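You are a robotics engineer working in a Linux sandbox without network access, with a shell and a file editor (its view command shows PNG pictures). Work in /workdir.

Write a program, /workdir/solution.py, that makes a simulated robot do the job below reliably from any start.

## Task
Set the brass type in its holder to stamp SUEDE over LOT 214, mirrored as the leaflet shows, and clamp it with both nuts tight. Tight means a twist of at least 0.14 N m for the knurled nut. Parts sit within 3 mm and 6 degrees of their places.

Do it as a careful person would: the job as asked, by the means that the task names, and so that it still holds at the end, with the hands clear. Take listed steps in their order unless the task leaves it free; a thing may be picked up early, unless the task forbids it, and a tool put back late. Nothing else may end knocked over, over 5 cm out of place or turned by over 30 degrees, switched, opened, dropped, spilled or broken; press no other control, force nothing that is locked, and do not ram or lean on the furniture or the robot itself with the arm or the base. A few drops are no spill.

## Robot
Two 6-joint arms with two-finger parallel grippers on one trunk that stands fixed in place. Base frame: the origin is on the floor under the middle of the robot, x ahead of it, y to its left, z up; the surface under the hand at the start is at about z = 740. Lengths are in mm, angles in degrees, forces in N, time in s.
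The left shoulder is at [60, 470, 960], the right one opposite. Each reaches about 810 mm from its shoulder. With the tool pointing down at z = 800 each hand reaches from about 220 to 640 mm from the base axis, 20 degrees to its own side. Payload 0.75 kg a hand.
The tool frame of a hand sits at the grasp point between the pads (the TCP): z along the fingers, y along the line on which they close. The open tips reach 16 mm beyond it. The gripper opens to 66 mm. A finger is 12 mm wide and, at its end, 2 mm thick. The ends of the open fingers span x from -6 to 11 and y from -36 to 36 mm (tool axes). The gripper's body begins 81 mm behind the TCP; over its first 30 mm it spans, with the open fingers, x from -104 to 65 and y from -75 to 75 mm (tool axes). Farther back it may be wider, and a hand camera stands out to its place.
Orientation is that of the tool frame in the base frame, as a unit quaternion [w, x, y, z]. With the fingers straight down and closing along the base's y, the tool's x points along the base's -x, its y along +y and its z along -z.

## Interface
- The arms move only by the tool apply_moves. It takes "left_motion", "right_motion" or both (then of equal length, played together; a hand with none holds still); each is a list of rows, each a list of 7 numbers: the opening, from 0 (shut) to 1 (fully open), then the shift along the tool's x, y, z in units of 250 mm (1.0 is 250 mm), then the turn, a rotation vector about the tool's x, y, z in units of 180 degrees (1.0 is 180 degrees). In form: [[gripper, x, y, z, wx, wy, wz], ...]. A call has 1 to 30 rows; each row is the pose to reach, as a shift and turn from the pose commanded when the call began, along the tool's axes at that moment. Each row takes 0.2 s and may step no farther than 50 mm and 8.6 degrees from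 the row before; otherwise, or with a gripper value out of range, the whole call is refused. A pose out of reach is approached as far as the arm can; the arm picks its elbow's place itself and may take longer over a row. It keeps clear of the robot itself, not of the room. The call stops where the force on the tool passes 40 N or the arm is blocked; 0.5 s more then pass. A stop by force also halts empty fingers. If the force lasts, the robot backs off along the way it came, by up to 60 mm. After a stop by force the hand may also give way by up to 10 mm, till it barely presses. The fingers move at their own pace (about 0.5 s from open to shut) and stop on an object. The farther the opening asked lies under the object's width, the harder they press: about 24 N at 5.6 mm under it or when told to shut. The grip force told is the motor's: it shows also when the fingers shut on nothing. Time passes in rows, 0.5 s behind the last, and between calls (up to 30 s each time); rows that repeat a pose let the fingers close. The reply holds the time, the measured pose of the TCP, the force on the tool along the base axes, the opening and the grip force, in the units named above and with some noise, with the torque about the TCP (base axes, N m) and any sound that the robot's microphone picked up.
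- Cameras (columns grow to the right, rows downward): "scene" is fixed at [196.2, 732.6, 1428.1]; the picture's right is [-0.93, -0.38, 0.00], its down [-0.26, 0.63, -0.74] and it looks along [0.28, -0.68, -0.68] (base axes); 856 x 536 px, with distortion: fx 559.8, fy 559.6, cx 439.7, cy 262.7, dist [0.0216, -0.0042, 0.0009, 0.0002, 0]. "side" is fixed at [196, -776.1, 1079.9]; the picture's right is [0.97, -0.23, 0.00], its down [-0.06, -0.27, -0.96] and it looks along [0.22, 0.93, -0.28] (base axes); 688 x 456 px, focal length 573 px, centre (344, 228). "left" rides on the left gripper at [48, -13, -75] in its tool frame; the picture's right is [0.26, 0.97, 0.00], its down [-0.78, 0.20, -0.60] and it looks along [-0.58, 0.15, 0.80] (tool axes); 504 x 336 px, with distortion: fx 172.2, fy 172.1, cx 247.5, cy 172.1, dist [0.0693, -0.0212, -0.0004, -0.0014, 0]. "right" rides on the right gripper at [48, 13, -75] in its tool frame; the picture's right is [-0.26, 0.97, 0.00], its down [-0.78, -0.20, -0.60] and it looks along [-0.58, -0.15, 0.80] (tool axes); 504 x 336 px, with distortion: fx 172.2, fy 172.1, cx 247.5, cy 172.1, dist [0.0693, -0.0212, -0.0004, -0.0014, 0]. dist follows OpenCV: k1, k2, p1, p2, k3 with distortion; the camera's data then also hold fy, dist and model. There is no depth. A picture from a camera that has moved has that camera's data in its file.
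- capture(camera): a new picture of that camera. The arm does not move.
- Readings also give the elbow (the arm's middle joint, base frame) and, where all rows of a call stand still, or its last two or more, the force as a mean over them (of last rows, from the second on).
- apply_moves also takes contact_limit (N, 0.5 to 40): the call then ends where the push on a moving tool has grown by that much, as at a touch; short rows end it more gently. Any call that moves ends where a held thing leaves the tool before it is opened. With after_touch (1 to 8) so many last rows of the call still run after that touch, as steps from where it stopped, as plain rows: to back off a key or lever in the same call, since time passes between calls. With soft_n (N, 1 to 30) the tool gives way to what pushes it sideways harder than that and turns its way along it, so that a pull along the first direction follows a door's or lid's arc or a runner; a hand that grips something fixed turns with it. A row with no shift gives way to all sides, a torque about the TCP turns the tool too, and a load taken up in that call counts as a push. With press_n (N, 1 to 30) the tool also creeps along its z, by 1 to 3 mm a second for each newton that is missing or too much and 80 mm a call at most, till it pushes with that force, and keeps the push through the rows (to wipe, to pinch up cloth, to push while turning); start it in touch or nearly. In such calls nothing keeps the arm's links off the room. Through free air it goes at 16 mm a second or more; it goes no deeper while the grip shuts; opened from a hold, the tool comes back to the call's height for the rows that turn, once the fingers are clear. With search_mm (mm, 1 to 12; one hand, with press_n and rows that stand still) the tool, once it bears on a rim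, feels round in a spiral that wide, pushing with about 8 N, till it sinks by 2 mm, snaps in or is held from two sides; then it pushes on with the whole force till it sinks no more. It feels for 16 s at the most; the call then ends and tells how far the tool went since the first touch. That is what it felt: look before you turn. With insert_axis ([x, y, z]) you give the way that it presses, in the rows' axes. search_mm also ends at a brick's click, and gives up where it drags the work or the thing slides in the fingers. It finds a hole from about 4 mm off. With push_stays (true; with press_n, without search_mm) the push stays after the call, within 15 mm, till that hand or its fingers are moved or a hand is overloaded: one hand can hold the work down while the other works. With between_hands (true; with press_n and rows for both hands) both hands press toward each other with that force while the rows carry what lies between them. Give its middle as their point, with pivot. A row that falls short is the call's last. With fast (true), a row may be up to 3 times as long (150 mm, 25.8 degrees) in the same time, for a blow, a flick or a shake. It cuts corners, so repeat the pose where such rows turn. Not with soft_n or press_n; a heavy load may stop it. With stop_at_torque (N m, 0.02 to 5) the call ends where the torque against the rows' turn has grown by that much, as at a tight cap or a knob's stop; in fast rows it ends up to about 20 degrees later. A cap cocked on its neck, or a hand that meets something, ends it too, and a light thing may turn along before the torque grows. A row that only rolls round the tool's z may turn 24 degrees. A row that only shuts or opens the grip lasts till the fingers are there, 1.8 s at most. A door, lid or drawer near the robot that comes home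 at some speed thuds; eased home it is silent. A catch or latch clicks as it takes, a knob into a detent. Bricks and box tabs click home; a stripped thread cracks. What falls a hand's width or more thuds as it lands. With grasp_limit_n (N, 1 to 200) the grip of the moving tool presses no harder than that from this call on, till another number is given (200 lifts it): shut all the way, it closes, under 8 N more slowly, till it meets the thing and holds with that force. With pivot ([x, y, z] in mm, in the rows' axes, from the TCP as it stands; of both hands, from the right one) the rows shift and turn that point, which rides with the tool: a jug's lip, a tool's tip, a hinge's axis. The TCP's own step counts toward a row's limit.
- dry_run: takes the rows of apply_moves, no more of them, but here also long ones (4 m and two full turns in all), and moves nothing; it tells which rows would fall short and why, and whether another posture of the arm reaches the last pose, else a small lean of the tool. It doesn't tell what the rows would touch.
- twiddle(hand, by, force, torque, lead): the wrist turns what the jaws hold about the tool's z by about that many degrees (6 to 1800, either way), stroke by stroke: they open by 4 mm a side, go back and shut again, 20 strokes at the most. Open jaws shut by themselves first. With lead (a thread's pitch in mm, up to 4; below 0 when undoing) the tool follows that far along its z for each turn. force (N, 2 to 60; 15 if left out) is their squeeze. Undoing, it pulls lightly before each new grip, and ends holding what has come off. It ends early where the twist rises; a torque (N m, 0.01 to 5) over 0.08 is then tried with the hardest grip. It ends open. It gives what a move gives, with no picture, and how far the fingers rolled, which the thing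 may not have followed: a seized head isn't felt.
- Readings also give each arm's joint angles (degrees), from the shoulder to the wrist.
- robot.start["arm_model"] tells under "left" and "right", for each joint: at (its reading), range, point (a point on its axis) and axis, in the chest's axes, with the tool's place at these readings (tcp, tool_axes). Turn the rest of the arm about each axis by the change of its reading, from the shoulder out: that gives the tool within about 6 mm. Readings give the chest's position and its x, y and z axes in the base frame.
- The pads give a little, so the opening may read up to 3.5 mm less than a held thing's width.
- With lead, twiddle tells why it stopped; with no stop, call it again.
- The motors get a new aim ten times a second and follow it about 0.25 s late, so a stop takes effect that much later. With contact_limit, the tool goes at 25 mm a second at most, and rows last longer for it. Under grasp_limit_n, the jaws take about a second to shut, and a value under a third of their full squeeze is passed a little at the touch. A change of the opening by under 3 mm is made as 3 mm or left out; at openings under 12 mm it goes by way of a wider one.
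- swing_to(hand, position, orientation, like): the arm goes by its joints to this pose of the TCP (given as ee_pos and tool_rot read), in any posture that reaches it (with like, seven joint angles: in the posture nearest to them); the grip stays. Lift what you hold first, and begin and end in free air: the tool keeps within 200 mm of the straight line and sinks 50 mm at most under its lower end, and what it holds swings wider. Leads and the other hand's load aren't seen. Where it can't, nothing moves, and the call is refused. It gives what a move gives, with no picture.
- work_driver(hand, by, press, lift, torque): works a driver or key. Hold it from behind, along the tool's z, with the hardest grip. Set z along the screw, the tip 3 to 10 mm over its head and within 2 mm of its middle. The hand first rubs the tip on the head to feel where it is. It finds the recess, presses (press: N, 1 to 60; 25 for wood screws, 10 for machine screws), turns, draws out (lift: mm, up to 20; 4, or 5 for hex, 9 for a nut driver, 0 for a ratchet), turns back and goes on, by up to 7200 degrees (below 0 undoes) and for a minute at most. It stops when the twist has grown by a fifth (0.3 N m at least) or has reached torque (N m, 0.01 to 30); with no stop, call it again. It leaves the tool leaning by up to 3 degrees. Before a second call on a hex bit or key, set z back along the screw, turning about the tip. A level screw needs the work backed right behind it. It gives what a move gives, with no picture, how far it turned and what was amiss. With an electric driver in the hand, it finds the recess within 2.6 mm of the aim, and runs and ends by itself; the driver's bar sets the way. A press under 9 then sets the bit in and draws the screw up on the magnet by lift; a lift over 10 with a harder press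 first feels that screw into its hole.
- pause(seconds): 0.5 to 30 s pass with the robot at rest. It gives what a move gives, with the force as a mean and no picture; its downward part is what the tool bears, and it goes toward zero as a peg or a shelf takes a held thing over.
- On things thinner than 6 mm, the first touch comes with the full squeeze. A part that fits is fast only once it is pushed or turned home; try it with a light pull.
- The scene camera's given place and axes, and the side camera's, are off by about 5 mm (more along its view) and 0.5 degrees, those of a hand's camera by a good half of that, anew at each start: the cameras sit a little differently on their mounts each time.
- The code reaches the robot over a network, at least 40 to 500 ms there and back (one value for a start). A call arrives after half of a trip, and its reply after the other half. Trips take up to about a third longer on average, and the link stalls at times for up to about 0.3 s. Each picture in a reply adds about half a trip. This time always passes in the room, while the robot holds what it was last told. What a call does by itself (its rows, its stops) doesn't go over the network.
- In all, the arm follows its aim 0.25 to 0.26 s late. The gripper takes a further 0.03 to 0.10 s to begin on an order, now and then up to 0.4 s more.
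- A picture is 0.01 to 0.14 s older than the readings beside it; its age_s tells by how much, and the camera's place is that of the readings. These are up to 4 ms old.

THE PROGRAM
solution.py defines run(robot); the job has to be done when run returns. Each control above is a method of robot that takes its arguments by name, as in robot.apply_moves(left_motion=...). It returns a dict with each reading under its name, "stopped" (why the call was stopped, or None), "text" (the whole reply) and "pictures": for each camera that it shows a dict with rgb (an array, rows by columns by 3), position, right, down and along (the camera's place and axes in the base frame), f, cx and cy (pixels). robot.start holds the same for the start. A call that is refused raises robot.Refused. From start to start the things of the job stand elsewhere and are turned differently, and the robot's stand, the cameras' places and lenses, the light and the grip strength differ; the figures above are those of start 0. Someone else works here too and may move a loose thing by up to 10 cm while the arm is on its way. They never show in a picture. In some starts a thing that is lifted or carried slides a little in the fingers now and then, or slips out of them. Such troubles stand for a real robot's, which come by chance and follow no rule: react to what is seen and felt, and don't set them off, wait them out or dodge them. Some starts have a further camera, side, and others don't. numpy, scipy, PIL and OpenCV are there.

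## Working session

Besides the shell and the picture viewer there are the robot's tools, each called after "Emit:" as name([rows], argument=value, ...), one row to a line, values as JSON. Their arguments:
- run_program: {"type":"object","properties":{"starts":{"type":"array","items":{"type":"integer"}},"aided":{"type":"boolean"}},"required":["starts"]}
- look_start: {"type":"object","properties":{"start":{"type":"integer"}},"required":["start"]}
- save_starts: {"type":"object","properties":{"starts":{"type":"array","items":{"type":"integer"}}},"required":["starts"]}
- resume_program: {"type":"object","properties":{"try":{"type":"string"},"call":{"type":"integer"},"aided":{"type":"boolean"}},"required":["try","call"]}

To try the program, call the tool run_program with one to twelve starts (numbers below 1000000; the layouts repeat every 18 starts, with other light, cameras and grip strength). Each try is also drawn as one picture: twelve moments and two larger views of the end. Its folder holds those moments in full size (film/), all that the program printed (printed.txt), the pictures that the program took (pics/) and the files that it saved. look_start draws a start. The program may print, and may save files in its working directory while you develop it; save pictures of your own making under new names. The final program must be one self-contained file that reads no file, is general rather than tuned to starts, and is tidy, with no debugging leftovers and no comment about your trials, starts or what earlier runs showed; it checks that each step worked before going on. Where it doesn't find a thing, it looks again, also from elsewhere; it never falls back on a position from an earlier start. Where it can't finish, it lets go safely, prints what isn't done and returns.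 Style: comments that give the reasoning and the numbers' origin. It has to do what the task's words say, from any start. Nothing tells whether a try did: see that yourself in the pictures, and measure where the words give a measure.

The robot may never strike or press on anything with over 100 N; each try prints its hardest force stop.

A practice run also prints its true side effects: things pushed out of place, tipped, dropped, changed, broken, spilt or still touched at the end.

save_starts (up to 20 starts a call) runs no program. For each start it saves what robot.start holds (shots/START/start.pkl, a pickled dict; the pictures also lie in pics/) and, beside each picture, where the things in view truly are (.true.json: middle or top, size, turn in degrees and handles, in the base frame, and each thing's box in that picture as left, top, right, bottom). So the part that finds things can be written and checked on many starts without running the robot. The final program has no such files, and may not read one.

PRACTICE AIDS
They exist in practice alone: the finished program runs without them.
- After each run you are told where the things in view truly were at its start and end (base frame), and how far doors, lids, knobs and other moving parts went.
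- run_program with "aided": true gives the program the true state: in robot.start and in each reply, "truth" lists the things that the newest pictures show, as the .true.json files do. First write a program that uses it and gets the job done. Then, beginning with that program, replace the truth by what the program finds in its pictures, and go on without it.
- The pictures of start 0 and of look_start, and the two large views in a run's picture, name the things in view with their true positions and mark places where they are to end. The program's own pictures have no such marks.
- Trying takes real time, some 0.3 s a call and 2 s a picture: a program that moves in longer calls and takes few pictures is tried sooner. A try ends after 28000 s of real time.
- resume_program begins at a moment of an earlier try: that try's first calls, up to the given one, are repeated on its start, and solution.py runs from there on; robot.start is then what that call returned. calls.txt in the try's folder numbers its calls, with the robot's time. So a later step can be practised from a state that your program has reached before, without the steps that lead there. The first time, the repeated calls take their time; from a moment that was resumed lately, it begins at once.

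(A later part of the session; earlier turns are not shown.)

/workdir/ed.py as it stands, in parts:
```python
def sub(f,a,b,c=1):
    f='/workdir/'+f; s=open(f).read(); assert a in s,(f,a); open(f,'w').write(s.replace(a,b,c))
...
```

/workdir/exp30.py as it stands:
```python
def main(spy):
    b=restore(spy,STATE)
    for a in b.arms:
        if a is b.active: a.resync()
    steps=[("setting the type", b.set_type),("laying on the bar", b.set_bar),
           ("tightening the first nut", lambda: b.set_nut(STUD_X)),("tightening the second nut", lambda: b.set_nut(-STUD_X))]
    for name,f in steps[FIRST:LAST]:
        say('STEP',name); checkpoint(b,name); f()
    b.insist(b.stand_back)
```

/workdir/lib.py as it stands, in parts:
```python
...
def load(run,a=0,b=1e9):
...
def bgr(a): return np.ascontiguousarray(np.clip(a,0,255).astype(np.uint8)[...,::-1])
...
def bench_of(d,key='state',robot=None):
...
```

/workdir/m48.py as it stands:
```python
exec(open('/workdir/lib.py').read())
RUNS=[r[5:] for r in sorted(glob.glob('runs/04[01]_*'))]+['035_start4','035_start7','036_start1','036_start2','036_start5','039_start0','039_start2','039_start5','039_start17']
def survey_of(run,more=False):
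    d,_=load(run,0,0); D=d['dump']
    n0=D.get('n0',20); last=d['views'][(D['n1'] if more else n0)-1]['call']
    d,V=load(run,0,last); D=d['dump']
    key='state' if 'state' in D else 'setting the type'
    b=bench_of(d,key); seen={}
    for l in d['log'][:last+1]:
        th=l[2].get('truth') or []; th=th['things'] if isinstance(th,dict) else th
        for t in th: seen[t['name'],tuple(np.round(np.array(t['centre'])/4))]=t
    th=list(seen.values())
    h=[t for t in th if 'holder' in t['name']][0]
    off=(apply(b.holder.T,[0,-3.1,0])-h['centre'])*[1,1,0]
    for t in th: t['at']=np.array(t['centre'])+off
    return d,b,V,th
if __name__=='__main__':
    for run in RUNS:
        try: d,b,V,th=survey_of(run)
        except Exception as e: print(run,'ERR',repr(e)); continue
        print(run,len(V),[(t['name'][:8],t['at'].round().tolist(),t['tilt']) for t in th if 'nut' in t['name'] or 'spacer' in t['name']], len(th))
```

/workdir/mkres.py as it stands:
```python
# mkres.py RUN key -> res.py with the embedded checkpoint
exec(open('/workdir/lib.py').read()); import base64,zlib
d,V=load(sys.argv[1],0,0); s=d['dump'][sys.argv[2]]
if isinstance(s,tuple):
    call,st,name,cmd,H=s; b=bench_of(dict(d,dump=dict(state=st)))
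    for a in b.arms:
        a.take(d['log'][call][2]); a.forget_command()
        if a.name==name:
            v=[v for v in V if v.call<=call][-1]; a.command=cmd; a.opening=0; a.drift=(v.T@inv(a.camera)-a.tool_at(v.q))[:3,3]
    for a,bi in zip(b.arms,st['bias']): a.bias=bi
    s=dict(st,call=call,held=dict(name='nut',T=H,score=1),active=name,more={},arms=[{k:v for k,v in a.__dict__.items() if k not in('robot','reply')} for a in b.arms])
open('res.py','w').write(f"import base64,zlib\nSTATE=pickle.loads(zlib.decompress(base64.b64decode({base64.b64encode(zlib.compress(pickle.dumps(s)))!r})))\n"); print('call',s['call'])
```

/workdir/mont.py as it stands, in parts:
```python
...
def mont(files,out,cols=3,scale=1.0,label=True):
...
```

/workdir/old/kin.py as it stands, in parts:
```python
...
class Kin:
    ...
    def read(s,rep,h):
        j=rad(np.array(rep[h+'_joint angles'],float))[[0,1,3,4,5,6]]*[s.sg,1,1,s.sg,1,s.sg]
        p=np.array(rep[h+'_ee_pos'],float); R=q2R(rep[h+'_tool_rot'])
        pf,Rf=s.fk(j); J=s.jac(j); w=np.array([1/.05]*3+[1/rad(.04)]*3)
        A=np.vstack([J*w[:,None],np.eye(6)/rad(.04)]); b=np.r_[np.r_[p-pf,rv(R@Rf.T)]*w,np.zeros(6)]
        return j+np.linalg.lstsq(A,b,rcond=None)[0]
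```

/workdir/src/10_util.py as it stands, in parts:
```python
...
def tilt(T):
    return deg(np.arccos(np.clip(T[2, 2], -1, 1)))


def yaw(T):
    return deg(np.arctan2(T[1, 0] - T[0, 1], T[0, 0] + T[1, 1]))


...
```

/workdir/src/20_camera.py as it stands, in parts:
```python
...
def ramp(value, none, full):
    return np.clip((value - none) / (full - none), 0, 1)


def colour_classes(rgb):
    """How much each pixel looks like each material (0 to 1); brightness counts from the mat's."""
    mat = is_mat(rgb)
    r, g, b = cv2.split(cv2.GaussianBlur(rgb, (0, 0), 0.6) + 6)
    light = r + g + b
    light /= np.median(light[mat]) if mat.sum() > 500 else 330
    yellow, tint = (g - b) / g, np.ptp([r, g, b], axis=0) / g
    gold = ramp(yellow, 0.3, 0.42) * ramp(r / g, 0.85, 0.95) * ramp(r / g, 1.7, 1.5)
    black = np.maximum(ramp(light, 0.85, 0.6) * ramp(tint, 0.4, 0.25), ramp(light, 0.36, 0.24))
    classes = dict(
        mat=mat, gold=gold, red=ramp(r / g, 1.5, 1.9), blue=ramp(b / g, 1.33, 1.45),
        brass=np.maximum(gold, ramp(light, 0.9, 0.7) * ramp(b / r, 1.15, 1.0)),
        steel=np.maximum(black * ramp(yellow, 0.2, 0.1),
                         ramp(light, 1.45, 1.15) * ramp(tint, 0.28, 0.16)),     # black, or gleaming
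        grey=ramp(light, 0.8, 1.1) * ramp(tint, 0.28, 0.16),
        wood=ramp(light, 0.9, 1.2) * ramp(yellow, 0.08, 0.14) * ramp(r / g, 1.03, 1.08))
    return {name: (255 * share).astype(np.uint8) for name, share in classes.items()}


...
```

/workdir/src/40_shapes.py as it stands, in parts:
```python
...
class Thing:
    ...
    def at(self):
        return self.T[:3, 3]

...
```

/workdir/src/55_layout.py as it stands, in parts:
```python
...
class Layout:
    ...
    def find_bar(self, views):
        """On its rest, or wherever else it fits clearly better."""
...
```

```bash
cd /workdir && cat go41.sh exp41.py sb.sh; ls -lat | head -20; ls -lat runs | head
```

```text
#!/bin/bash
# go41.sh RUN "DROPS"
python3 mkres.py $1 'laying on the bar' && echo "FIRST,LAST=1,2; DROPS=$2" >> res.py && ./build.sh res.py exp30.py exp41.py
_drop=Job.drop_bar
def bad_drop(self,bar):
    if not DROPS: return _drop(self,bar)
    dx,dy,roll,spin=DROPS.pop(0); seat=self.bring(bar,[pose([0,0,32])]); arm=self.active
    seat=pose([dx,dy,32],about(Z,spin)@about(X,roll)@seat[:3,:3])
    points=np.vstack([finger_points(arm.gap+RELEASE,[0]).reshape(-1,3),self.load_points()])
    lowest=apply(self.local(self.tool_for(seat,0)),points)[:,2].min(); height=(GLYPH_TOP+1.2-lowest)*Z
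    arm.line(self.tool_for(seat,height+12*Z)); arm.settle(self.tool_for(seat,height),6*Z,0.8,1.0)
    say('  BAD DROP',dx,dy,roll,spin); self.fit('bar',self.let_go())
Job.drop_bar=bad_drop
#!/bin/bash
d=$(ls -d /workdir/runs/* | tail -1); grep -vE "  holder|slide" $d/say.txt | sed 's/  */ /g; s/\[ /[/g' | cut -c1-150 | tail -${1:-40}
total 355880
-rw-r--r--   1 agent agent     11451 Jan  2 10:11 tmp.png
-rw-r--r--   1 agent agent    217785 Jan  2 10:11 cols.pkl
drwxr-xr-x  10 agent agent      4096 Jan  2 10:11 .
-rw-r--r--   1 agent agent      1655 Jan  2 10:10 m103.py
-rw-r--r--   1 agent agent       340 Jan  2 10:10 m102.py
drwxr-xr-x 160 agent agent      4096 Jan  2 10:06 runs
drwxr-xr-x   2 agent agent      4096 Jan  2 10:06 __pycache__
-rw-r--r--   1 agent agent    157337 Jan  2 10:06 solution.py
-rw-r--r--   1 agent agent     19880 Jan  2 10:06 res.py
-rwxr-xr-x   1 agent agent       147 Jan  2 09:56 sb.sh
-rwxr-xr-x   1 agent agent       158 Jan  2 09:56 go41.sh
-rw-r--r--   1 agent agent       623 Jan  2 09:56 exp41.py
-rw-r--r--   1 agent agent      1563 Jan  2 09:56 exp40.py
-rw-r--r--   1 agent agent       416 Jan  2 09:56 exp30.py
-rw-r--r--   1 agent agent      1029 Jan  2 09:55 m101.py
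-rw-r--r--   1 agent agent      1176 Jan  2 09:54 m100.py
-rw-r--r--   1 agent agent       565 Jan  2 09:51 m99.py
-rw-r--r--   1 agent agent      9519 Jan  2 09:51 m98.txt
-rw-r--r--   1 agent agent       853 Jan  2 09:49 m98.py
total 640
drwxr-xr-x  10 agent agent 4096 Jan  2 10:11 ..
drwxr-xr-x   4 agent agent 4096 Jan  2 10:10 067_start58
drwxr-xr-x 160 agent agent 4096 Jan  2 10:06 .
drwxr-xr-x   4 agent agent 4096 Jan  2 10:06 066_start58
drwxr-xr-x   4 agent agent 4096 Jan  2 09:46 065_start148
drwxr-xr-x   4 agent agent 4096 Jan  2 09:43 064_start148
drwxr-xr-x   4 agent agent 4096 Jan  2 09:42 063_start148
drwxr-xr-x   4 agent agent 4096 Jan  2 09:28 062_start148
drwxr-xr-x   4 agent agent 4096 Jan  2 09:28 062_start149
```

```bash
cd /workdir && cat src/55_layout.py; sed -n 60,112p src/60_bench.py; ./go41.sh 058_start58 '[(0,7,-30,0)]'
```

```text
# ---------------------------------------------------------------- the bench's layout

# The neighbours' places are part of the room. Blocks round what stands there: the side (1 is
# left), start and end behind the mat's front edge, distance beyond the mat's side, and height.
NEIGHBOURS = [(-1, 20, 315, 105, 25),                                                       # a rack
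              (-1, 32, 88, 94, 25), (-1, 110, 165, 75, 25), (-1, 255, 315, 87, 25),         # its swatches
              (1, 126, 254, 35, 11), (1, 140, 240, 50, 45),                                 # a board of caps
              (-1, 0, 470, 155, 60), (1, 0, 470, 155, 60),                                  # all further off
              (-1, 325, 470, 155, 320), (1, 325, 470, 155, 320)]                            # two leaflets
# Zones, by the distance beyond the mat's sides. The parts are laid out up to 30 mm beyond them,
# and may be moved or tumble by 100 mm more.
OWN, NEXT_DOOR, ANYWHERE = (-np.inf, 45), (35, 135), (-np.inf, 135)


def leaflet_shape():
    """An A3 sheet that leans back by 16 degrees, as a wedge: x back, y up, z along its edge."""
    wedge = Prism(np.array([[-4.0, 0], [140, 0], [140, 300], [78, 300]]), -213, 213)
    return Shape([wedge], [wedge.edges(50)])


class Layout:
    """The mat and what stays where it is on it, found in pictures from above."""

    def __init__(self, views):
        eyes = np.array([view.eye for view in views])
        plan = Plan(eyes.min(0)[:2] - [120, 200], eyes.max(0)[:2] + [420, 200], 2.0)
        x, y = plan.xy.transpose(2, 0, 1)

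        mat = plan.painted(views, "mat", MAT_Z)
        parts, _ = ndimage.label(ndimage.binary_opening(mat > 0.6, iterations=2))
        areas = np.bincount(parts.ravel())
        cells = plan.xy[(areas[parts] > 0.1 * areas[1:].max(initial=0)) & (parts > 0)]
        if len(cells) < 10000:
            raise Trouble("the mat is not in view")
        self.low, self.high = np.percentile(cells, [0.3, 99.7], axis=0) + [[-1], [1]]
        self.middle = (self.low + self.high) / 2
        on_mat = (abs(plan.xy - self.middle) < (self.high - self.low) / 2).all(-1)

        # The leaflet's white front edge is 420 mm long, with mat before it and at both ends.
        paper = plan.painted(views, "grey", MAT_Z + 3)
        front, score = plan.best_place(
            [(paper, 1, 0, 14, -210, 210), (paper, -1, -12, 0, -210, 210),
             (paper, -0.25, 0, 14, 210, 230), (paper, -0.25, 0, 14, -230, -210)],
            np.arange(-15, 15.1), on_mat & (x > self.middle[0]), MAT_Z)
        if score < 0.4:
            raise Trouble("the leaflet is not in view")
        self.leaflet = Thing("leaflet", front @ pose(R=about(X, 90)), leaflet_shape())
        self.front = front

        wood = plan.painted(views, "wood", BOARD_TOP, self.leaflet)
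        self.boards = []
        for side in (1, -1):
            T, score = plan.best_place([(wood, 1, -55, 55, -106, 106)], np.arange(-15, 15.1),
                                       on_mat & ((y - self.middle[1]) * side > 0), BOARD_TOP)
            if score > 0.6:
                board = box(-55, 55, -106, 106, MAT_Z - BOARD_TOP, 0)
                shape = Shape([board], [outline_marks(board.outline, 0, 5)])
                self.boards.append(Thing("board", refine(views, shape, T, FLAT)[0], shape))

        (x0, y0), (x1, y1) = self.low, self.high
        blocks = [box(x1, x1 + 300, y0 - 600, y1 + 600, 0, 2000)]       # the wall
        for side, start, end, beyond, height in NEIGHBOURS:
            span = (y1 + beyond, y1 + 600) if side > 0 else (y0 - 600, y0 - beyond)
            blocks.append(box(x0 + start, x0 + end, *span, 0, MAT_Z + height))
        self.fixtures = [self.leaflet, *self.boards,
                         *(Thing("room", np.eye(4), Shape([b], [b.edges(999)])) for b in blocks)]

    def plan_of(self, zone, cell):
        """A raster with room round a zone, and its cells in that zone that nothing fixed takes up."""
        plan = Plan(self.low - [30, zone[1] + 35], self.high + [0, zone[1] + 35], cell)
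        x, y = plan.xy.transpose(2, 0, 1)
        beyond = np.maximum(self.low[1] - y, y - self.high[1])
        local = apply(inv(self.front), plan.at_height(MAT_Z))
        return plan, np.all([x > self.low[0] + 6, x < self.high[0] - 30, beyond > zone[0], beyond < zone[1],
                             (local[..., 0] < -12) | (abs(local[..., 1]) > 220),
                             *(thing.beside(plan.xy) > 3 for thing in self.fixtures if thing.name == "room")], 0)

    def inside_board(self, xy):
        """How far points lie within a board's outline; negative outside."""
        return np.max([-board.beside(xy) for board in self.boards] + [np.full(np.shape(xy)[:-1], -99)], axis=0)

    def find_holder(self, views):
        plan, free = self.plan_of((-np.inf, 0), 2.0)
        red, grey = (plan.painted(views, name, HOLDER_TOP, self.leaflet) for name in ("red", "grey"))
        T, score = plan.best_place([(red, 1, -40, 40, -43, -35), (grey, 0.5, -95, 95, -30, 38)],
                                   range(0, 360, 5), free, HOLDER_TOP)
        T, match = refine(views, SHAPES["holder"], T, FLAT)
        return Thing("holder", T, score=match) if score > 0.6 else None

    def find_bar(self, views):
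        """On its rest, or wherever else it fits clearly better."""
        plan, free = self.plan_of(OWN, 2.0)
        blue = plan.painted(views, "blue", BAR_ON_REST, self.leaflet)
        T, share = plan.best_place([(blue, 2, -95, 95, -10, 10), (blue, -1, -105, 105, -20, 20)],
                                   range(0, 180, 3), free, BAR_ON_REST)
        guesses = [(T, FLAT, 1)] * int(share > 0.4)
        for z in (MAT_Z + 5, HOLDER_TOP + 10):
            blue = np.maximum(blue, plan.painted(views, "blue", z, self.leaflet))
        if (free & (blue > 0.4)).any():
            guesses += [(T, LOOSE, 0.85) for T in fallen_bars(views, plan.xy[free & (blue > 0.4)])]
        found = []
        for T, freedom, credit in guesses:
            T, match = refine(views, SHAPES["bar"], T, freedom, (9, 6, 5, 4, 3, 2, 2))
            found.append(Thing("bar", T, score=match * credit))
        return max(found, key=lambda bar: bar.score, default=None)
    def resting_poses(self, thing, ups):
        """Poses with room for a thing and the fingers, closest together where both arms reach."""
        plan = Plan(self.layout.low + 35, self.layout.high - 35, 8.0)
        free = np.min([other.beside(plan.xy) for other in self.obstacles([thing]) if other.name != "board"], 0) > 32
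        depth = self.layout.inside_board(plan.xy)
        reach = np.max([norm(plan.xy - arm.shoulder[:2], axis=-1) for arm in self.arms], 0)
        half, poses = 72 if thing.name == "bar" else 1, []
        for degrees in range(0, 360, 20 if thing.name == "nut" else 30):
            outline = rectangle(-half, half, -1, 1) @ about(Z, degrees)[:2, :2].T
            fits = np.any([plan.mean_over(np.float32(free & level), outline) > 0.99
                           for level in (depth < -30, depth > 22)], 0)
            xy = plan.xy[fits][np.argsort(reach[fits])]
            for spacing in range(50, 122, 6):
                if len(xy):
                    poses += [resting(thing.shape, up, xy[0], self.grounds(xy[0])[0], degrees) for up in ups]
                    xy = xy[norm(xy - xy[0], axis=1) > spacing]
        return poses

    def load_points(self):
        return self.held and apply(self.held.T, self.held.shape.marks[::3, :3])

    def lowest(self, poses, gap):
        """The height of the lowest point of the hand and its load."""
        points = np.vstack([hand_points(gap)[0]] + ([self.load_points()] if self.held else []))
        return (poses[..., 2, :3] @ points.T).min(-1) + poses[..., 2, 3]

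    def hover(self, arm, T, gap=OPEN):
        """The pose over T from which the hand may travel; at the end of its reach, further in."""
        height = max(self.travel_z + 5 - self.lowest(T, gap), 0)
        inward = unit((arm.shoulder - T[:3, 3]) * [1, 1, 0])
        tops = [shifted(T, height * (Z + slope * inward)) for slope in (0, 0.15, 0.3, 0.6, 1)]
        return max(tops, key=lambda top: min(arm.slack(top) - min(arm.slack(T), 0), -2))

    def rise(self, **options):
        arm = self.active
        for tries in range(4):
            if self.lowest(arm.tool, arm.gap) > self.travel_z:
                return
            arm.line(shifted(self.hover(arm, arm.tool, arm.gap), 4 * tries * Z), ease=False, **options)
        raise Trouble(f"the {arm.name} hand does not come clear")

    def lift(self):
        """A piece tumbles for up to twice the height of its fall, so near the table's edge the
        load rises on a slant away from it, as far as the things behind it allow."""
        arm = self.active
        low, top = shifted(arm.tool, 12 * Z), self.hover(arm, arm.tool, arm.gap)
        inward = self.layout.low[0] + EDGE_ZONE - low[0, 3]
        for share, aside in itertools.product((1, 0.75, 0.5, 0.25), (0, 0.4, -0.4, 0.8, -0.8)) if inward > 10 else ():
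            end = shifted(top, inward * share * (X + aside * Y))
            poses = np.array([between(low, end, s) for s in np.linspace(0.1, 1, 19)])
            if arm.slack(poses).min() > 0 and self.room(poses, arm.gap, load=self.load_points()).min() > 8:
                say('  slant', round(inward), share, aside)  # DEV
                arm.follow(np.vstack([arm.line_path(arm.tool, low, 5), arm.line_path(low, end, 14)]), ease=False)
call 345
```

```bash
cd /workdir && cat src/70_handle.py; cat m102.py m103.py lib.py
```

```text
# ---------------------------------------------------------------- taking and putting down

class Handler(Bench):
    """Moves loose things, checking by picture and by the fingers' gap at each step."""

    def screened(self, view, subject):
        """The view without the load and the small things that may stand before the subject."""
        things = [thing for thing in self.loose + self.fitted if thing is not subject]
        if subject.name not in ("holder", "bar"):
            things = [thing for thing in things if thing.name != "bar"
                      and norm(thing.at - view.eye) < norm(subject.at - view.eye)]
        if self.held:
            things.append(self.held.moved(view.arm.tool))
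        return view.without([solid for thing in things for solid in thing.solids])

    def confirm(self, view, thing):
        """Sharpens a thing's pose from a close picture, and reads a type that has been stood up."""
        views = [self.screened(view, thing)]
        level = abs(wrap(tilt(thing.T), 360 if thing.kind == "type" else 180)) < 3
        if thing.kind == "type" and level:
            unread = thing.name == "type"
            seen = read_face(views, thing.T, (-10, 0, 10) + (170, 180, 190) * unread, FLAT)
            T, there = seen.T, seen.score > 0.85 if unread else seen.score > 0.8 and seen.name == thing.name
            score = seen.score  # DEV
            if there:
                thing.name, thing.shape = seen.name, seen.shape
        else:
            # From one start alone, a piece's outline may lock onto a neighbouring parallel edge.
            # But the bar, or a nut seen edge on, would match any straight edge near it.
            steps = (0,) if thing.name == "bar" or (thing.name == "nut" and not level) else (0, -7, 7)
            fits = [refine(views, thing.shape, shifted(thing.T, [x, y, 0]),
                           FLAT if level else (3, 3, 0.3, 2, 2, 6), axes=np.eye(3))
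                    for x, y in itertools.product(steps, repeat=2)]
            T, score = max(fits, key=lambda fit: fit[1] - 0.005 * norm((fit[0] - thing.T)[:3, 3]))
            there = (score > (SURE if thing.name == "bar" else 0.58)
                     or (score > 0.25 and looks_like(views, Thing(thing.name, T, thing.shape))))
        say('  confirm', thing.name, (T - thing.T)[:3, 3], round(score, 2), there, truth_miss(self, thing.name, T))  # DEV
        if thing.name == "bar":         # this one view hardly shows where it lies lengthwise
            slid = (inv(thing.T) @ T)[0, 3]
            T, there = T @ pose(-slid * X), there and abs(slid) < 2.5
        if not there:
            raise Lost(thing)
        thing.T = T

    def grasp(self, thing, move):
        """Shuts the fingers on a thing and returns its pose in the tool frame; None, with the
        hand still open, if it lies otherwise than planned."""
        arm, planned = move.arm, thing.T
        self.travel(arm, self.hover(arm, thing.T @ move.grasp @ pose(-30 * Z)), move.width + APPROACH)
        self.confirm(arm.look(), thing)
        if norm((thing.T - planned)[:3, 3]) > 3 or angle(thing.T, planned) > 4 and thing.kind != "nut":
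            return None
        if thing.kind == "nut":         # its turn about its own axis means nothing
            thing.T = pose(thing.at, planned[:3, :3])
        goal = thing.T @ move.grasp
        arm.approach(goal @ pose(-2 * Z), -30 * goal[:3, 2], learning=0.5)
        if norm((arm.tool - goal)[:3, 3]) > 8:
            raise Lost(thing)
        arm.settle(goal, -6 * goal[:3, 2], 1.2, 0.7 if thing.name == "bar" else 1.2)
        arm.grip(0)
        say('  grasp', thing.name, arm.name, 'lean', round(180 - tilt(arm.tool)), 'width', move.width, 'gap', arm.gap, 'final', move.final, (inv(goal) @ arm.tool)[:3, 3])  # DEV
        if not (2 if move.rough else max(move.width - 4.5, 2)) < arm.gap < move.width + 1.5:
            raise Lost(thing)

        # The pads centre the thing and turn it flat to them.
        T = inv(arm.tool) @ thing.T
        R = turn(np.cross(T[:3, :3] @ move.line, Y))
        T = pose(PAD_X * X + TIP * Z, R) @ pose(-PAD_X * X - TIP * Z) @ T
        return shifted(T, -apply(T, move.middle)[1] * Y)

    def plan(self, thing, goals, lean_cost=1.0):
        """The next move toward one of the goals; with none, toward standing anywhere."""
        ups = [Z, -Z] if thing.name == "nut" or tilt(thing.T) > 135 else [Z]
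        if thing.name not in ("nut", "bar") and tilt(thing.T) > 20:
            side = resting_ups(thing.shape)[2]
            ups += [X, -X, side, side * [1, -1, 1]]
        rests = np.reshape(self.resting_poses(thing, ups), (-1, 4, 4))
        planner = Planner(self, thing, pinches(thing), goals, rests, lean_cost)
        move = planner.first_move()
        if move:
            return move
        # No square grip can take it: it is first hauled, lying as it does, to a better place.
        up = max(ups, key=lambda up: up @ thing.T[2, :3])
        to_go = np.where(rests[:, 2, :3] @ up > 0.99, planner.to_go()[0][1 + len(goals):], np.inf)
        best = [rests[k] for k in np.argsort(to_go)[:50] if np.isfinite(to_go[k])]
        move = best and Planner(self, thing, rough_pinches(thing), best).first_move()
        if move:
            return move._replace(final=False, rough=True)
        raise Lost(thing, "cannot be taken where it lies")

    def fetch(self, thing, goals, lean_cost=1.0):
        """Brings a thing into the hand, in a grip that suits one of its goals; returns that move."""
        for _ in range(8):
            move = self.plan(thing, goals, lean_cost)
            T = self.grasp(thing, move)
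            if T is not None:
                self.loose.remove(thing)
                self.held, self.origin, self.slid = Thing(thing.name, T, thing.shape), move.arm.tool, 0
                self.travel_z = TRAVEL_Z
                if not move.rough and not self.check_load(move.arm.look(), lifted=False):
                    raise Trouble(f"the {thing.name} has moved as the fingers shut")
                self.lift()
                if move.final:
                    return move
                thing = self.put_down(move)
        raise Trouble(f"the {thing.name} does not come to lie well")

    def check_load(self, view, lifted=True):
        """Measures the load's place in the fingers; False if it is not found there.

        This view can hardly tell sideways from downward. So a picture before the lift settles
        the one, and later pictures show how far the load has slid down.
        """
        tool, held = view.arm.tool, self.held
        if view.arm.gap < (2 if held.shape is ON_EDGE else 6):
            raise Trouble(f"the {held.name} has slipped or turned in the fingers")
        axes, before = from_above(tool[:3, 1]), tool @ held.T

        def fit(freedom, slide=0, reaches=(6, 5, 4, 3, 2, 2)):
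            return refine([view], held.shape, shifted(before, -slide * Z), freedom, reaches, axes)

        if held.name == "bar":          # it may droop, and nothing shows a shift along it
            T, score = fit((0.02, 0.7, 0.5, 3, 8, 1), reaches=(9, 6, 5, 4, 3, 2, 2))
        else:
            T, score = fit((1, 0.1, 0.2, 0.5, 0.3, 0.5))
            if lifted:
                fits = [fit((0.03, 0.1, 2, 0.5, 0.3, 0.5), slide) for slide in (0, 3, 6)]
                slid = max(fits, key=lambda found: found[1] + 0.1 * (found is fits[0]))
                say('  slide', np.array([[(before - f[0])[2, 3], f[1]] for f in fits]).ravel(), round(score, 2))  # DEV
                if (before - slid[0])[2, 3] > 1.8 and slid[1] > score - 0.1:
                    T, score = slid
        say('  load', held.name, (T - before)[:3, 3] @ axes, deg(turn_of((inv(tool) @ T)[:3, :3] @ held.T[:3, :3].T)), round(score, 2), 'gap', view.arm.gap, truth_miss(self, held.name, T))  # DEV
        view.meta['load'] = held.name, held.T  # DEV
        if not lifted:                  # polished sides that mirror the mat show few edges
            held.score = score
        if score < min(0.25, 0.6 * held.score) or norm((T - before)[:3, 3]) > 4.5:
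            return False
        held.T = inv(tool) @ T
        held.T[1, 3] = np.clip(held.T[1, 3], -0.25, 0.25)       # the pads centre it, but for the camera's error
        self.slid += (before - T)[2, 3]
        return True

    def let_go(self):
        """Opens the hand and draws it back. Returns the load, if any, as it was let go."""
        arm = self.active
        if not arm:
            return None
        if arm.opening == 0:
            arm.grip(arm.gap + RELEASE + 1)
        thing, self.held = self.held and self.held.moved(arm.tool), None
        back = arm.tool @ pose(-30 * Z)
        if arm.slack(back) > -4 and self.room(back, arm.gap) > min(self.room(arm.tool, arm.gap), 3):
            arm.nudge(back, 10)
        self.rise(learning=0)
        return thing

    def lower(self, goal):
        """Sets the load down, aiming a little too low so that it surely touches."""
        arm = self.active
        arm.approach(shifted(goal, -1.5 * Z), 12 * Z)
        if (arm.tool - goal)[2, 3] > 1.5:
            arm.nudge(shifted(arm.tool, -3 * Z))

    def release_at(self, move):
        arm = move.arm
        self.travel(arm, self.hover(arm, move.target @ inv(self.held.T), arm.gap))
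        if not move.rough:              # else it may well have turned in the pads
            self.check_load(arm.look())
        self.lower(move.target @ inv(self.held.T))
        return self.let_go()

    def put_down(self, move):
        thing = self.release_at(move)
        # If it was tipped, it has fallen over the edge on which it stood.
        heights = thing.corners[:, 2]
        edge = thing.shape.corners[heights < heights.min() + 3].mean(0)
        xy = (apply(thing.T, edge) - move.rest[:3, :3] @ edge)[:2]
        thing.T = pose([*xy, move.rest[2, 3]], move.rest[:3, :3])
        self.loose.append(thing)
        self.confirm(move.arm.look(), thing)
        return thing

    def check_holder(self, views):
        """Follows the holder, which may have shifted, and all that is in it."""
        views = [self.screened(view, self.holder) for view in views]
        T, score = refine(views, self.holder.shape, self.holder.T, FLAT)
        if abs(self.local(T)[0, 3]) > 1:
            # Few of its edges run crosswise, and a stronger one behind them may draw it lengthwise.
            stayed = refine(views, self.holder.shape, self.holder.T, (0.3, *FLAT[1:]), (3, 2, 2))
            if stayed[1] > score - 0.1:
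                T, score = stayed
        say('  holder', (T - self.holder.T)[:2, 3], round(yaw(T @ inv(self.holder.T)), 2), round(score, 2), [view.located is not None for view in views])  # DEV
        if score < 0.35:                # in its right place it gets 0.42 or more
            raise Lost(self.holder)
        self.move_holder(T)

    def recover(self):
        """Brings the hand into free air, open and empty; a load goes back to where it was taken."""
        arm = self.active
        if not arm:
            return
        if self.held and arm.gap > 2 and arm.opening == 0:
            self.rise(learning=0)
            arm.resync()
            self.travel(arm, self.hover(arm, self.origin, arm.gap))
            self.lower(shifted(self.origin, Z))
        if self.held:
            self.astray.append(self.held.moved(arm.tool))
        self.let_go()
        arm.resync()

    def stand_back(self):
        self.recover()
        self.use(None)

    def insist(self, step, *details):
        """Runs a step again after each trouble, having looked anew for what went astray."""
        trouble = None
        for _ in range(8):
            try:
                if trouble:
                    self.recover()
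                while self.astray:
                    self.search(self.astray.pop())
                return step(*details)
            except (Trouble, self.robot.Refused, ValueError, cv2.error) as error:   # the last two: a failed fit
                say('TROUBLE', error)  # DEV
                trouble = str(error)
                if isinstance(error, Lost):
                    self.astray.append(error.thing)
        raise Trouble(trouble)
exec(open('/workdir/lib.py').read())
d,V=load('067_start58',22,70); print([v.call for v in V])
ims=[]
for v in V:
    im=bgr(v.rgb); cv2.putText(im,str(v.call),(3,14),0,.5,(0,255,255)); ims.append(im)
G=[[0,1,2],[7,8,9]]
mont([ims[i] for g in G for i in g]+[cv2.cvtColor(V[i].classes['blue'],cv2.COLOR_GRAY2BGR) for i in G[0]],'tmp.png',3)
exec(open('/workdir/lib.py').read()); import re
bar=[];mat=[];grey=[]
for f in sorted(glob.glob('runs/05[4-9]*/say.txt')+glob.glob('runs/061_start1[24][06]/say.txt')):
    run=f[5:-8]; d=pickle.load(open(f[:-7]+'log.pkl','rb'))
    if 'laying on the bar' not in d['dump'] or 'setting the type' not in d['dump']: continue
    s=d['dump']['setting the type']; d,V=load(run,0,s['call']); b=bench_of(d,'setting the type'); B=[t for t in b.loose if t.name=='bar'][0]
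    P=apply(B.T,[(x,y,2.5) for x in range(-70,71,10) for y in(-5,0,5)]); M=apply(b.holder.T,[(x,y,-23.7) for x in range(-90,91,7) for y in(-85,-75,75,85)]); G=apply(b.holder.T,[(x,y,0) for x in(-70,-60,60,70) for y in(-25,0,25)])
    for v in V:
        c=cv2.GaussianBlur(v.rgb,(0,0),1.0)+6
        for pts,out in((P,bar),(M,mat),(G,grey)):
            uv=v.pixels(pts); k=v.sees(uv)&(norm(pts-v.eye,axis=1)<280)&~b.layout.leaflet.hides(pts,v.eye)
            if k.sum()>5:
                x=sample(c,uv[k])
                if out is mat: x=x[sample(v.classes['mat'],uv[k])>200]
                out.append(x)
bar,mat,grey=map(np.vstack,(bar,mat,grey)); pickle.dump((bar,mat,grey),open('cols.pkl','wb'))
im=np.full((600,600,3),255,np.uint8)
for x,col in((mat,(0,160,0)),(bar,(255,0,0)),(grey,(0,0,255))):
    for r,g,b_ in x[::max(1,len(x)//5000)]:
        i,j=int(599-(b_/g-0.85)*600),int((r/g-0.6)*1200)
        if 0<=i<600 and 0<=j<600: im[i,j]=col
for t in np.arange(.6,1.1,.1): cv2.putText(im,f'{t:.1f}',(int((t-.6)*1200),595),0,.4,0)
for t in np.arange(.9,1.85,.1): cv2.putText(im,f'{t:.1f}',(0,int(599-(t-.85)*600)),0,.4,0)
cv2.imwrite('tmp.png',im); print(len(bar),len(mat),len(grey))
import glob,pickle,sys,json,time
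for f in sorted(glob.glob('/workdir/src/[0-9]*.py')): exec(compile(open(f).read(),f,'exec'))
from mont import mont
say=print; truth_miss=lambda *a:''; checkpoint=lambda *a:0
np.set_printoptions(precision=2,suppress=True,linewidth=170)
def load(run,a=0,b=1e9):
    f=sorted(glob.glob(f'/workdir/runs/{run}/log.pkl'))[-1]; d=pickle.load(open(f,'rb')); V=[]
    caps=[i for i,l in enumerate(d['log']) if l[0]=='capture']
    files=sorted(glob.glob(f[:-7]+'pics/*.png'),key=lambda s:int(s.split('/')[-1].split('_')[0])); files=dict(zip(caps[::-1],files[::-1]))
    for m in d['views']:
        if not a<=m['call']<=b: continue
        p=d['log'][m['call']][2]['pictures'][m['arm']]
        v=View(p if 'rgb' in p else dict(p,rgb=cv2.imread(files[m['call']])[...,::-1]),m['gains']); v.__dict__.update(m); v.tool=v.T@inv(v.cam); V.append(v.without(finger_solids(v.tool,v.gap)))
    return d,V
def bgr(a): return np.ascontiguousarray(np.clip(a,0,255).astype(np.uint8)[...,::-1])
def rect(v,T,x0,x1,y0,y1,s,img=None):
    """plane z=0 of frame T, x to the right, y up"""
    xs,ys=np.arange(x0,x1,s)+s/2,np.arange(y1,y0,-s)-s/2
    P=np.stack([*np.meshgrid(xs,ys),np.zeros((len(ys),len(xs)))],-1)
    return cv2.remap(v.rgb if img is None else img,v.pixels(apply(T,P)).astype(np.float32),None,cv2.INTER_CUBIC)
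def gridded(im,x0,x1,y0,y1,s,step=10,gam=1.0,lines=False):
    im=bgr(255*(np.clip(im,0,255)/255)**gam)
    for x in range(int(np.ceil(x0/step))*step,int(x1),step):
        u=int((x-x0)/s); cv2.line(im,(u,0),(u,im.shape[0] if lines else 14),(0,200,255) if x==0 else (0,200,0),1); cv2.putText(im,str(x),(u+1,10),0,.33,(0,0,255))
    for y in range(int(np.ceil(y0/step))*step,int(y1),step):
        u=int((y1-y)/s); cv2.line(im,(0,u),(im.shape[1] if lines else 14,u),(0,200,255) if y==0 else (0,200,0),1); cv2.putText(im,str(y),(0,u-1),0,.33,(0,0,255))
    return im
def stack(vs,T,x0,x1,y0,y1,s,pw=2):
    acc=0;W=0
    xs,ys=np.arange(x0,x1,s)+s/2,np.arange(y1,y0,-s)-s/2
    P=apply(T,np.stack([*np.meshgrid(xs,ys),np.zeros((len(ys),len(xs)))],-1))
    for v in vs:
        uv=v.pixels(P).astype(np.float32); d=v.eye-P; r=norm(d,axis=-1)
        w=v.sees(uv)*(np.maximum(d@T[:3,2],0)/r**2*100)**pw
        acc=acc+w[...,None]*cv2.remap(v.rgb,uv,None,cv2.INTER_CUBIC); W=W+w
    return (acc/(W[...,None]+1e-9)).astype(np.float32)
def facing(v,c,half=24,n=160):
    """virtual upright camera aimed at c"""
    d=unit(c-v.eye); r=unit(np.cross(d,Z)); u=np.cross(r,d)
    return rect(v,pose(c,np.array([r,u,-d]).T),-half,half,-half,half,2*half/n)
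def overlay(v,shape,T,half=22,n=220,gam=.7,c=None):
    c=T[:3,3] if c is None else c
    d=unit(c-v.eye); r=unit(np.cross(d,Z)); u=np.cross(r,d); F=pose(c,np.array([r,u,-d]).T)
    im=bgr(255*(np.clip(rect(v,F,-half,half,-half,half,2*half/n),0,255)/255)**gam)
    if shape is None: return im
    m=shape.marks[~shape.hides(shape.marks[:,:3],apply(inv(T),v.eye))]
    P=apply(inv(F)@T,m[:,:3]); e=apply(inv(F),v.eye); P=P[:,:2]*e[2]/(e[2]-P[:,2:])
    for x,y in P:
        i,j=int((half-y)*n/2/half),int((x+half)*n/2/half)
        if 0<=i<n and 0<=j<n: im[i,j]=(0,0,255) if n<200 else (0,255,0)
    return im
def groups(run):
    d,V=load(run); G={}
    for v in V:
        if v.tag: G.setdefault(tuple(v.tag[1]),[]).append(v)
    out=[]
    for t in d['dump']['truth']:
        c=np.array(t['centre'])+d['dump']['off']
        vs=[v for k in G for v in G[k] if v.tag[0]==t['name'] and norm(np.array(k)-c)<(3 if t['size'][0]<100 else 100)]
        out.append((t,c,vs))
    return out,V
def thing_of(t):
    if t is None: return None
    if t['name'] in SHAPES: return Thing(t['name'],t['T'],score=t['score'])
    parts=[Prism(*p) for p in t['parts']]
    return Thing(t['name'],t['T'],Shape(parts,[p.edges(5) if t['name']=='type' else p.edges(200) for p in parts]),t['score'])
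def bench_of(d,key='state',robot=None):
    s=d['dump'][key]
    class R: start=d['log'][0][2] if 'arm_model' in d['log'][0][2] and len(d['log'][0][2].get('pictures',()))>1 else pickle.load(open('/workdir/shots/0/start.pkl','rb'))
    b=Job(robot or R)
    for a,f,si in zip(b.arms,s['fits'],s['sight']): a.fit=f.copy(); a.sightings=list(si)
    L=b.layout=Layout.__new__(Layout); L.__dict__.update(s['layout']); L.fixtures=[thing_of(t) for t in L.fixtures]
    L.leaflet=L.fixtures[0]; L.boards=[t for t in L.fixtures if t.name=='board']
    b.holder,b.rest=(thing_of(s[k]) for k in ('holder','rest'))
    b.loose=[thing_of(t) for t in s['loose']]; b.fitted=[thing_of(t) for t in s['fitted']]
    return b
def raw_views(run,a=0,b=1e9):
    """views of a run without log: nominal camera poses"""
    V=[]; gains={}
    for f in sorted(glob.glob(f'/workdir/runs/{run}/pics/*.json'),key=lambda s:int(s.split('/')[-1].split('_')[0])):
        n,cam=f.split('/')[-1][:-5].split('_'); n=int(n)
        if cam not in('left','right') or not(n==0 or a<=n<=b): continue
        p=json.load(open(f)); p['rgb']=cv2.imread(f[:-4]+'png')[...,::-1]
        gains.setdefault(cam,white_balance(p['rgb'])); v=View(p,gains[cam]); v.n=n; v.cam_name=cam
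        if a<=n<=b: V.append(v)
    return V
```

Emit:
resume_program(try="runs/058_start58", call=345, aided=true)

```text
start 58: the program ran to its end; ended at 836 s after 38 calls; force stops 0; side effects: none; picture: runs/068_start58/film.png
truly, at the start (base frame, mm): type holder middle [407.0, 170.0, 759.0], turned -90.0 degrees; brass type middle [601.0, -190.0, 753.0], turned -39.0 degrees; brass type middle [336.0, 225.0, 753.0], turned -170.0 degrees; brass type middle [527.0, 4.0, 753.0], turned -16.0 degrees; brass type middle [557.0, 503.0, 753.0], turned 151.0 degrees; brass type middle [290.0, 101.0, 753.0], turned 56.0 degrees; brass type middle [326.0, 156.0, 753.0], turned 22.0 degrees; brass type middle [291.0, 314.0, 753.0], turned 85.0 degrees; brass type middle [598.0, -115.0, 753.0], turned -171.0 degrees; spacer block middle [418.0, 302.0, 760.0], turned 172.0 degrees; brass type middle [436.0, 530.0, 753.0], turned -72.0 degrees; brass type middle [478.0, 253.0, 753.0], turned 52.0 degrees; brass type middle [301.0, -110.0, 753.0], turned 136.0 degrees; clamp bar middle [533.0, 173.0, 758.0], turned -89.0 degrees; knurled nut middle [308.0, 440.0, 744.0], turned -79.0 degrees; knurled nut middle [545.0, -49.0, 744.0], turned -25.0 degrees
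truly, at the end (base frame, mm): type holder middle [407.0, 170.0, 759.0], turned -90.0 degrees; brass type middle [430.0, 128.0, 769.0], turned -90.0 degrees; brass type middle [430.0, 149.0, 769.0], turned -90.0 degrees; brass type middle [430.0, 211.0, 769.0], turned -90.0 degrees; brass type middle [430.0, 190.0, 769.0], turned -90.0 degrees; brass type middle [430.0, 169.0, 769.0], turned -90.0 degrees; brass type middle [391.0, 126.0, 769.0], turned -90.0 degrees; brass type middle [391.0, 142.0, 769.0], turned 90.0 degrees; brass type middle [390.0, 159.0, 769.0], turned -90.0 degrees; spacer block middle [390.0, 172.0, 766.0], turned -90.0 degrees; brass type middle [391.0, 184.0, 769.0], turned -90.0 degrees; brass type middle [391.0, 198.0, 769.0], turned -90.0 degrees; brass type middle [391.0, 212.0, 769.0], turned -90.0 degrees; clamp bar middle [410.0, 170.0, 767.0], turned -90.0 degrees; knurled nut middle [308.0, 440.0, 744.0], turned -79.0 degrees; knurled nut middle [542.0, -102.0, 744.0], turned -17.0 degrees
```

```bash
cd /workdir && ./sb.sh 30
cat > m104.py <<'E'
import pickle,numpy as np
bar,mat,grey=pickle.load(open('cols.pkl','rb'))
for k in (1.0,1.15,1.3,1.5):
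    print(k)
    for n,x in(('bar',bar),('mat',mat),('grey',grey)):
        r,g,b=x.T; s=(b+k*r)/g
        print('  ',n,len(x),np.round(np.percentile(s,[0.5,2,10,50,90,98,99.5]),2), np.round(np.percentile(b/g,[0.5,2,10,50,90,98,99.5]),2))
E
python3 m104.py
```

```text
[1 756s] STEP laying on the bar
[9 774s] bar [-85.32 120.78 -5.44 78.65 124.21 -5.13] 0.55 edge 0.28 roll -2 true[-0.4 -0.03 0.03] yaw 0 tilt 2/0
[12 783s] confirm bar [0.24 -0.35 0.01] 0.48 True true[-0.16 -0.38 0.04] yaw 0 tilt 2/0
[16 793s] grasp bar left lean 11 width 21.15528060038614 gap 20.7 final True [0.53 -0.09 -0.13]
[17 793s] load bar [-0. -0.13 0. ] [0.06 0.08 0.18] 0.5 gap 20.7 true[-0.22 -0.72 -0.5 ] yaw 0 tilt 2/0
[20 797s] load bar [-0. 0.08 -0.26] [-0.35 0.32 0.1 ] 0.75 gap 20.7 true[0.2 -0.99 0.19] yaw 1 tilt 0/2
[25 809s] BAD DROP 0 7 -30 0
[35 826s] bar [81.76 -0.03 2.79 -82.24 0.02 2.51] 0.53 edge 0.21 roll 0 true[0.11 -0.04 -0.84] yaw -0 tilt 0/0
[38 836s] END cpu 4 MB 140
1.0
   bar 3663 [2.17 2.19 2.23 2.27 2.3  2.31 2.32] [1.31 1.35 1.41 1.52 1.58 1.6  1.61]
   mat 12721 [2.01 2.02 2.03 2.05 2.06 2.07 2.21] [1.14 1.17 1.19 1.21 1.23 1.24 1.36]
   grey 1745 [1.95 1.96 1.96 1.98 1.99 2.   2.01] [0.97 0.97 0.98 1.   1.01 1.02 1.03]
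1.15
   bar 3663 [2.3  2.32 2.35 2.38 2.41 2.42 2.43] [1.31 1.35 1.41 1.52 1.58 1.6  1.61]
   mat 12721 [2.13 2.14 2.16 2.17 2.18 2.2  2.34] [1.14 1.17 1.19 1.21 1.23 1.24 1.36]
   grey 1745 [2.1  2.1  2.11 2.12 2.13 2.15 2.16] [0.97 0.97 0.98 1.   1.01 1.02 1.03]
1.3
   bar 3663 [2.43 2.44 2.47 2.5  2.52 2.54 2.54] [1.31 1.35 1.41 1.52 1.58 1.6  1.61]
   mat 12721 [2.26 2.27 2.28 2.3  2.31 2.32 2.47] [1.14 1.17 1.19 1.21 1.23 1.24 1.36]
   grey 1745 [2.24 2.25 2.26 2.27 2.28 2.3  2.31] [0.97 0.97 0.98 1.   1.01 1.02 1.03]
1.5
   bar 3663 [2.59 2.61 2.62 2.65 2.67 2.68 2.7 ] [1.31 1.35 1.41 1.52 1.58 1.6  1.61]
   mat 12721 [2.42 2.43 2.45 2.46 2.48 2.49 2.63] [1.14 1.17 1.19 1.21 1.23 1.24 1.36]
   grey 1745 [2.44 2.44 2.45 2.46 2.48 2.49 2.5 ] [0.97 0.97 0.98 1.   1.01 1.02 1.03]
```

```bash
cd /workdir && cat m75.py ed.py; cat m100.py m101.py
```

```text
exec(open('/workdir/m48.py').read().split("if __"+"name__")[0])
for run in RUNS+['054_start42','054_start36','052_start6','054_start53','054_start23','054_start39']:
    d,b,V,th=survey_of(run); L=b.layout
    t0=time.time(); t=L.find_bar(V); u=[u for u in th if 'bar' in u['name']]
    u=u and u[0]
    print(run, t and u and ((t.at-u['at']).round(1),round(wrap(yaw(t.T)-u['yaw'],180),1),round(tilt(t.T),1),round(t.score,2)),round(time.time()-t0,1),flush=True)
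def sub(f,a,b,c=1):
    f='/workdir/'+f; s=open(f).read(); assert a in s,(f,a); open(f,'w').write(s.replace(a,b,c))
def cut(f,a,b,new):
    """replace from marker a up to (not including) marker b (None = end)"""
    f='/workdir/'+f; s=open(f).read(); i=s.index(a); j=len(s) if b is None else s.index(b,i); open(f,'w').write(s[:i]+new+s[j:])
exec(open('/workdir/lib.py').read()); import re
def one(f):
    out=[]; L=open(f).read().split('\n'); run=f[5:-8]; dropped=False
    for i,l in enumerate(L):
        dropped|='drop from' in l
        if '  bar [' in l and (not dropped or ('127' in f and l.startswith('[1824'))):
            c=int(l[1:].split()[0]); d,Vs=load(run,c-14,c); Vs=Vs[-4:]
            if 'laying on the bar' not in d['dump']: continue
            b=bench_of(d,'laying on the bar'); bar=[t for t in b.loose if t.name=='bar'][0]; g=[bar.T]
            if dropped:
                b.loose.remove(bar); b.fitted.append(bar); bar.T=b.holder.T@pose([0,0,21])
                g=[b.holder.T@pose([0,3*s,19],about(X,17*s)) for s in(1,-1)]+[b.holder.T@pose([0,0,z]) for z in(16.5,21)]
            it=iter([Vs[:2],Vs[2:]]); b.look_round=lambda *a:next(it); got=[]
            globals()['say']=lambda *a:got.append(a)
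            t=time.time()
            try: b.measure_bar(bar,g)
            except Lost: pass
            a=got[0]; print(run,c,a[2],a[4],a[6],f'{time.time()-t:.1f}s',a[1] if dropped else '',end=' | ')
for f in sorted(glob.glob('runs/05[4-9]*/say.txt')+glob.glob('runs/061*/say.txt')): one(f)
exec(open('/workdir/lib.py').read()); import re
d,Vs=load('061_start127',1810,1824); Vs=Vs[-4:]; b=bench_of(d,'laying on the bar'); bar=[t for t in b.loose if t.name=='bar'][0]
H,_=refine(Vs,SHAPES['holder'],b.holder.T,FLAT); b.move_holder(H)
sc=[b.screened(v,bar) for v in Vs]; R=[]
for y,z,roll in itertools.product((-6,-3,0,3),(16,19),(-25,-17,-8,0,8,17,25)):
    T,s=refine(sc,SHAPES['bar'],H@pose([0,y,z],about(X,roll)),(3,3,2,6,2,3)); L=inv(H)@T; R.append((s,y,z,roll,apply(L,[[82,0,0],[-82,0,0]]).ravel(),deg(L[2,1]),T))
R.sort(key=lambda r:-r[0])
for r in R[:5]: print(*r[:6])
print([t for t in d['log'][1824][2]['truth'] if 'bar' in t['name'] or 'holder' in t['name']])
mont([overlay(v,SHAPES['bar'],R[0][-1],40,330,c=apply(R[0][-1],(70 if k<2 else -70)*X)) for k,v in enumerate(Vs)],'tmp.png',4)
s=np.array([float(re.search(r'\] +\S+ (\S+) \[',l).group(1)) for f in glob.glob('runs/05[4-9]*/say.txt')+glob.glob('runs/061*/say.txt') for l in open(f) if '  holder [' in l]); print(len(s),np.percentile(s,[0,0.1,1,5,50]))
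```

```bash
cd /workdir && cp -r src old/src_ctx15a && python3 - <<'E'
from ed import *
sub('src/20_camera.py','''        mat=mat, gold=gold, red=ramp(r / g, 1.5, 1.9), blue=ramp(b / g, 1.33, 1.45),
''','''        mat=mat, gold=gold, red=ramp(r / g, 1.5, 1.9),
        blue=ramp((b + 1.3 * r) / g, 2.33, 2.42) * ramp(b / g, 1.18, 1.26),     # the bar, also where it gleams
''')
E
cat > m105.py <<'E'
exec(open('/workdir/lib.py').read())
d,V=load('067_start58',22,70); print([v.call for v in V])
b=bench_of(d,'laying on the bar')
bar=[t for t in b.loose if t.name=='bar'][0]; print(bar.at,yaw(bar.T))
for i in range(0,len(V)-2):
    t0=time.time(); t=b.layout.find_bar(V[i:i+3]); print([v.call for v in V[i:i+3]], t and (t.at.round(1),round(yaw(t.T)),round(tilt(t.T)),round(t.score,2)),round(time.time()-t0,1))
G=[0,1,2,7,8,9]
mont([bgr(V[i].rgb) for i in G[:3]]+[cv2.cvtColor(V[i].classes['blue'],cv2.COLOR_GRAY2BGR) for i in G],'tmp.png',3)
E
python3 m105.py
```

```text
[30, 32, 34, 36, 38, 40, 42, 46, 48, 50, 52, 54, 56, 58, 62, 64, 66, 68, 70]
[514.42 153.54 758.26] 91.17708591917125
[30, 32, 34] (array([514. , 154.4, 758.3]), 91, 0, np.float64(0.6)) 1.5
[32, 34, 36] (array([514. , 154.4, 758.3]), 91, 0, np.float64(0.63)) 1.4
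[34, 36, 38] (array([515.9,  86.2, 802.4]), 92, 3, np.float64(0.41)) 1.4
[36, 38, 40] None 0.9
[38, 40, 42] None 0.9
[40, 42, 46] None 0.9
[42, 46, 48] (array([460.6, 129.5, 788.5]), -180, 36, np.float64(0.75)) 1.4
[46, 48, 50] (array([458.5, 131.3, 789.9]), 179, 36, np.float64(0.75)) 1.4
[48, 50, 52] (array([513.7, 154.6, 758.3]), 91, 0, np.float64(0.56)) 1.4
[50, 52, 54] (array([513.8, 154.6, 758.3]), 91, 0, np.float64(0.53)) 1.5
[52, 54, 56] (array([513.8, 154.5, 758.3]), 91, 0, np.float64(0.51)) 1.5
[54, 56, 58] (array([513.8, 154.5, 758.3]), 91, 0, np.float64(0.48)) 1.5
[56, 58, 62] (array([513.8, 154.5, 758.3]), 91, 0, np.float64(0.51)) 1.5
[58, 62, 64] (array([514. , 154.5, 758.3]), 91, 0, np.float64(0.56)) 1.5
[62, 64, 66] (array([514. , 154.5, 758.3]), 91, 0, np.float64(0.56)) 1.5
[64, 66, 68] (array([513.9, 154.4, 758.3]), 91, 0, np.float64(0.57)) 1.5
[66, 68, 70] (array([513.8, 154.3, 758.3]), 91, 0, np.float64(0.55)) 1.5
```

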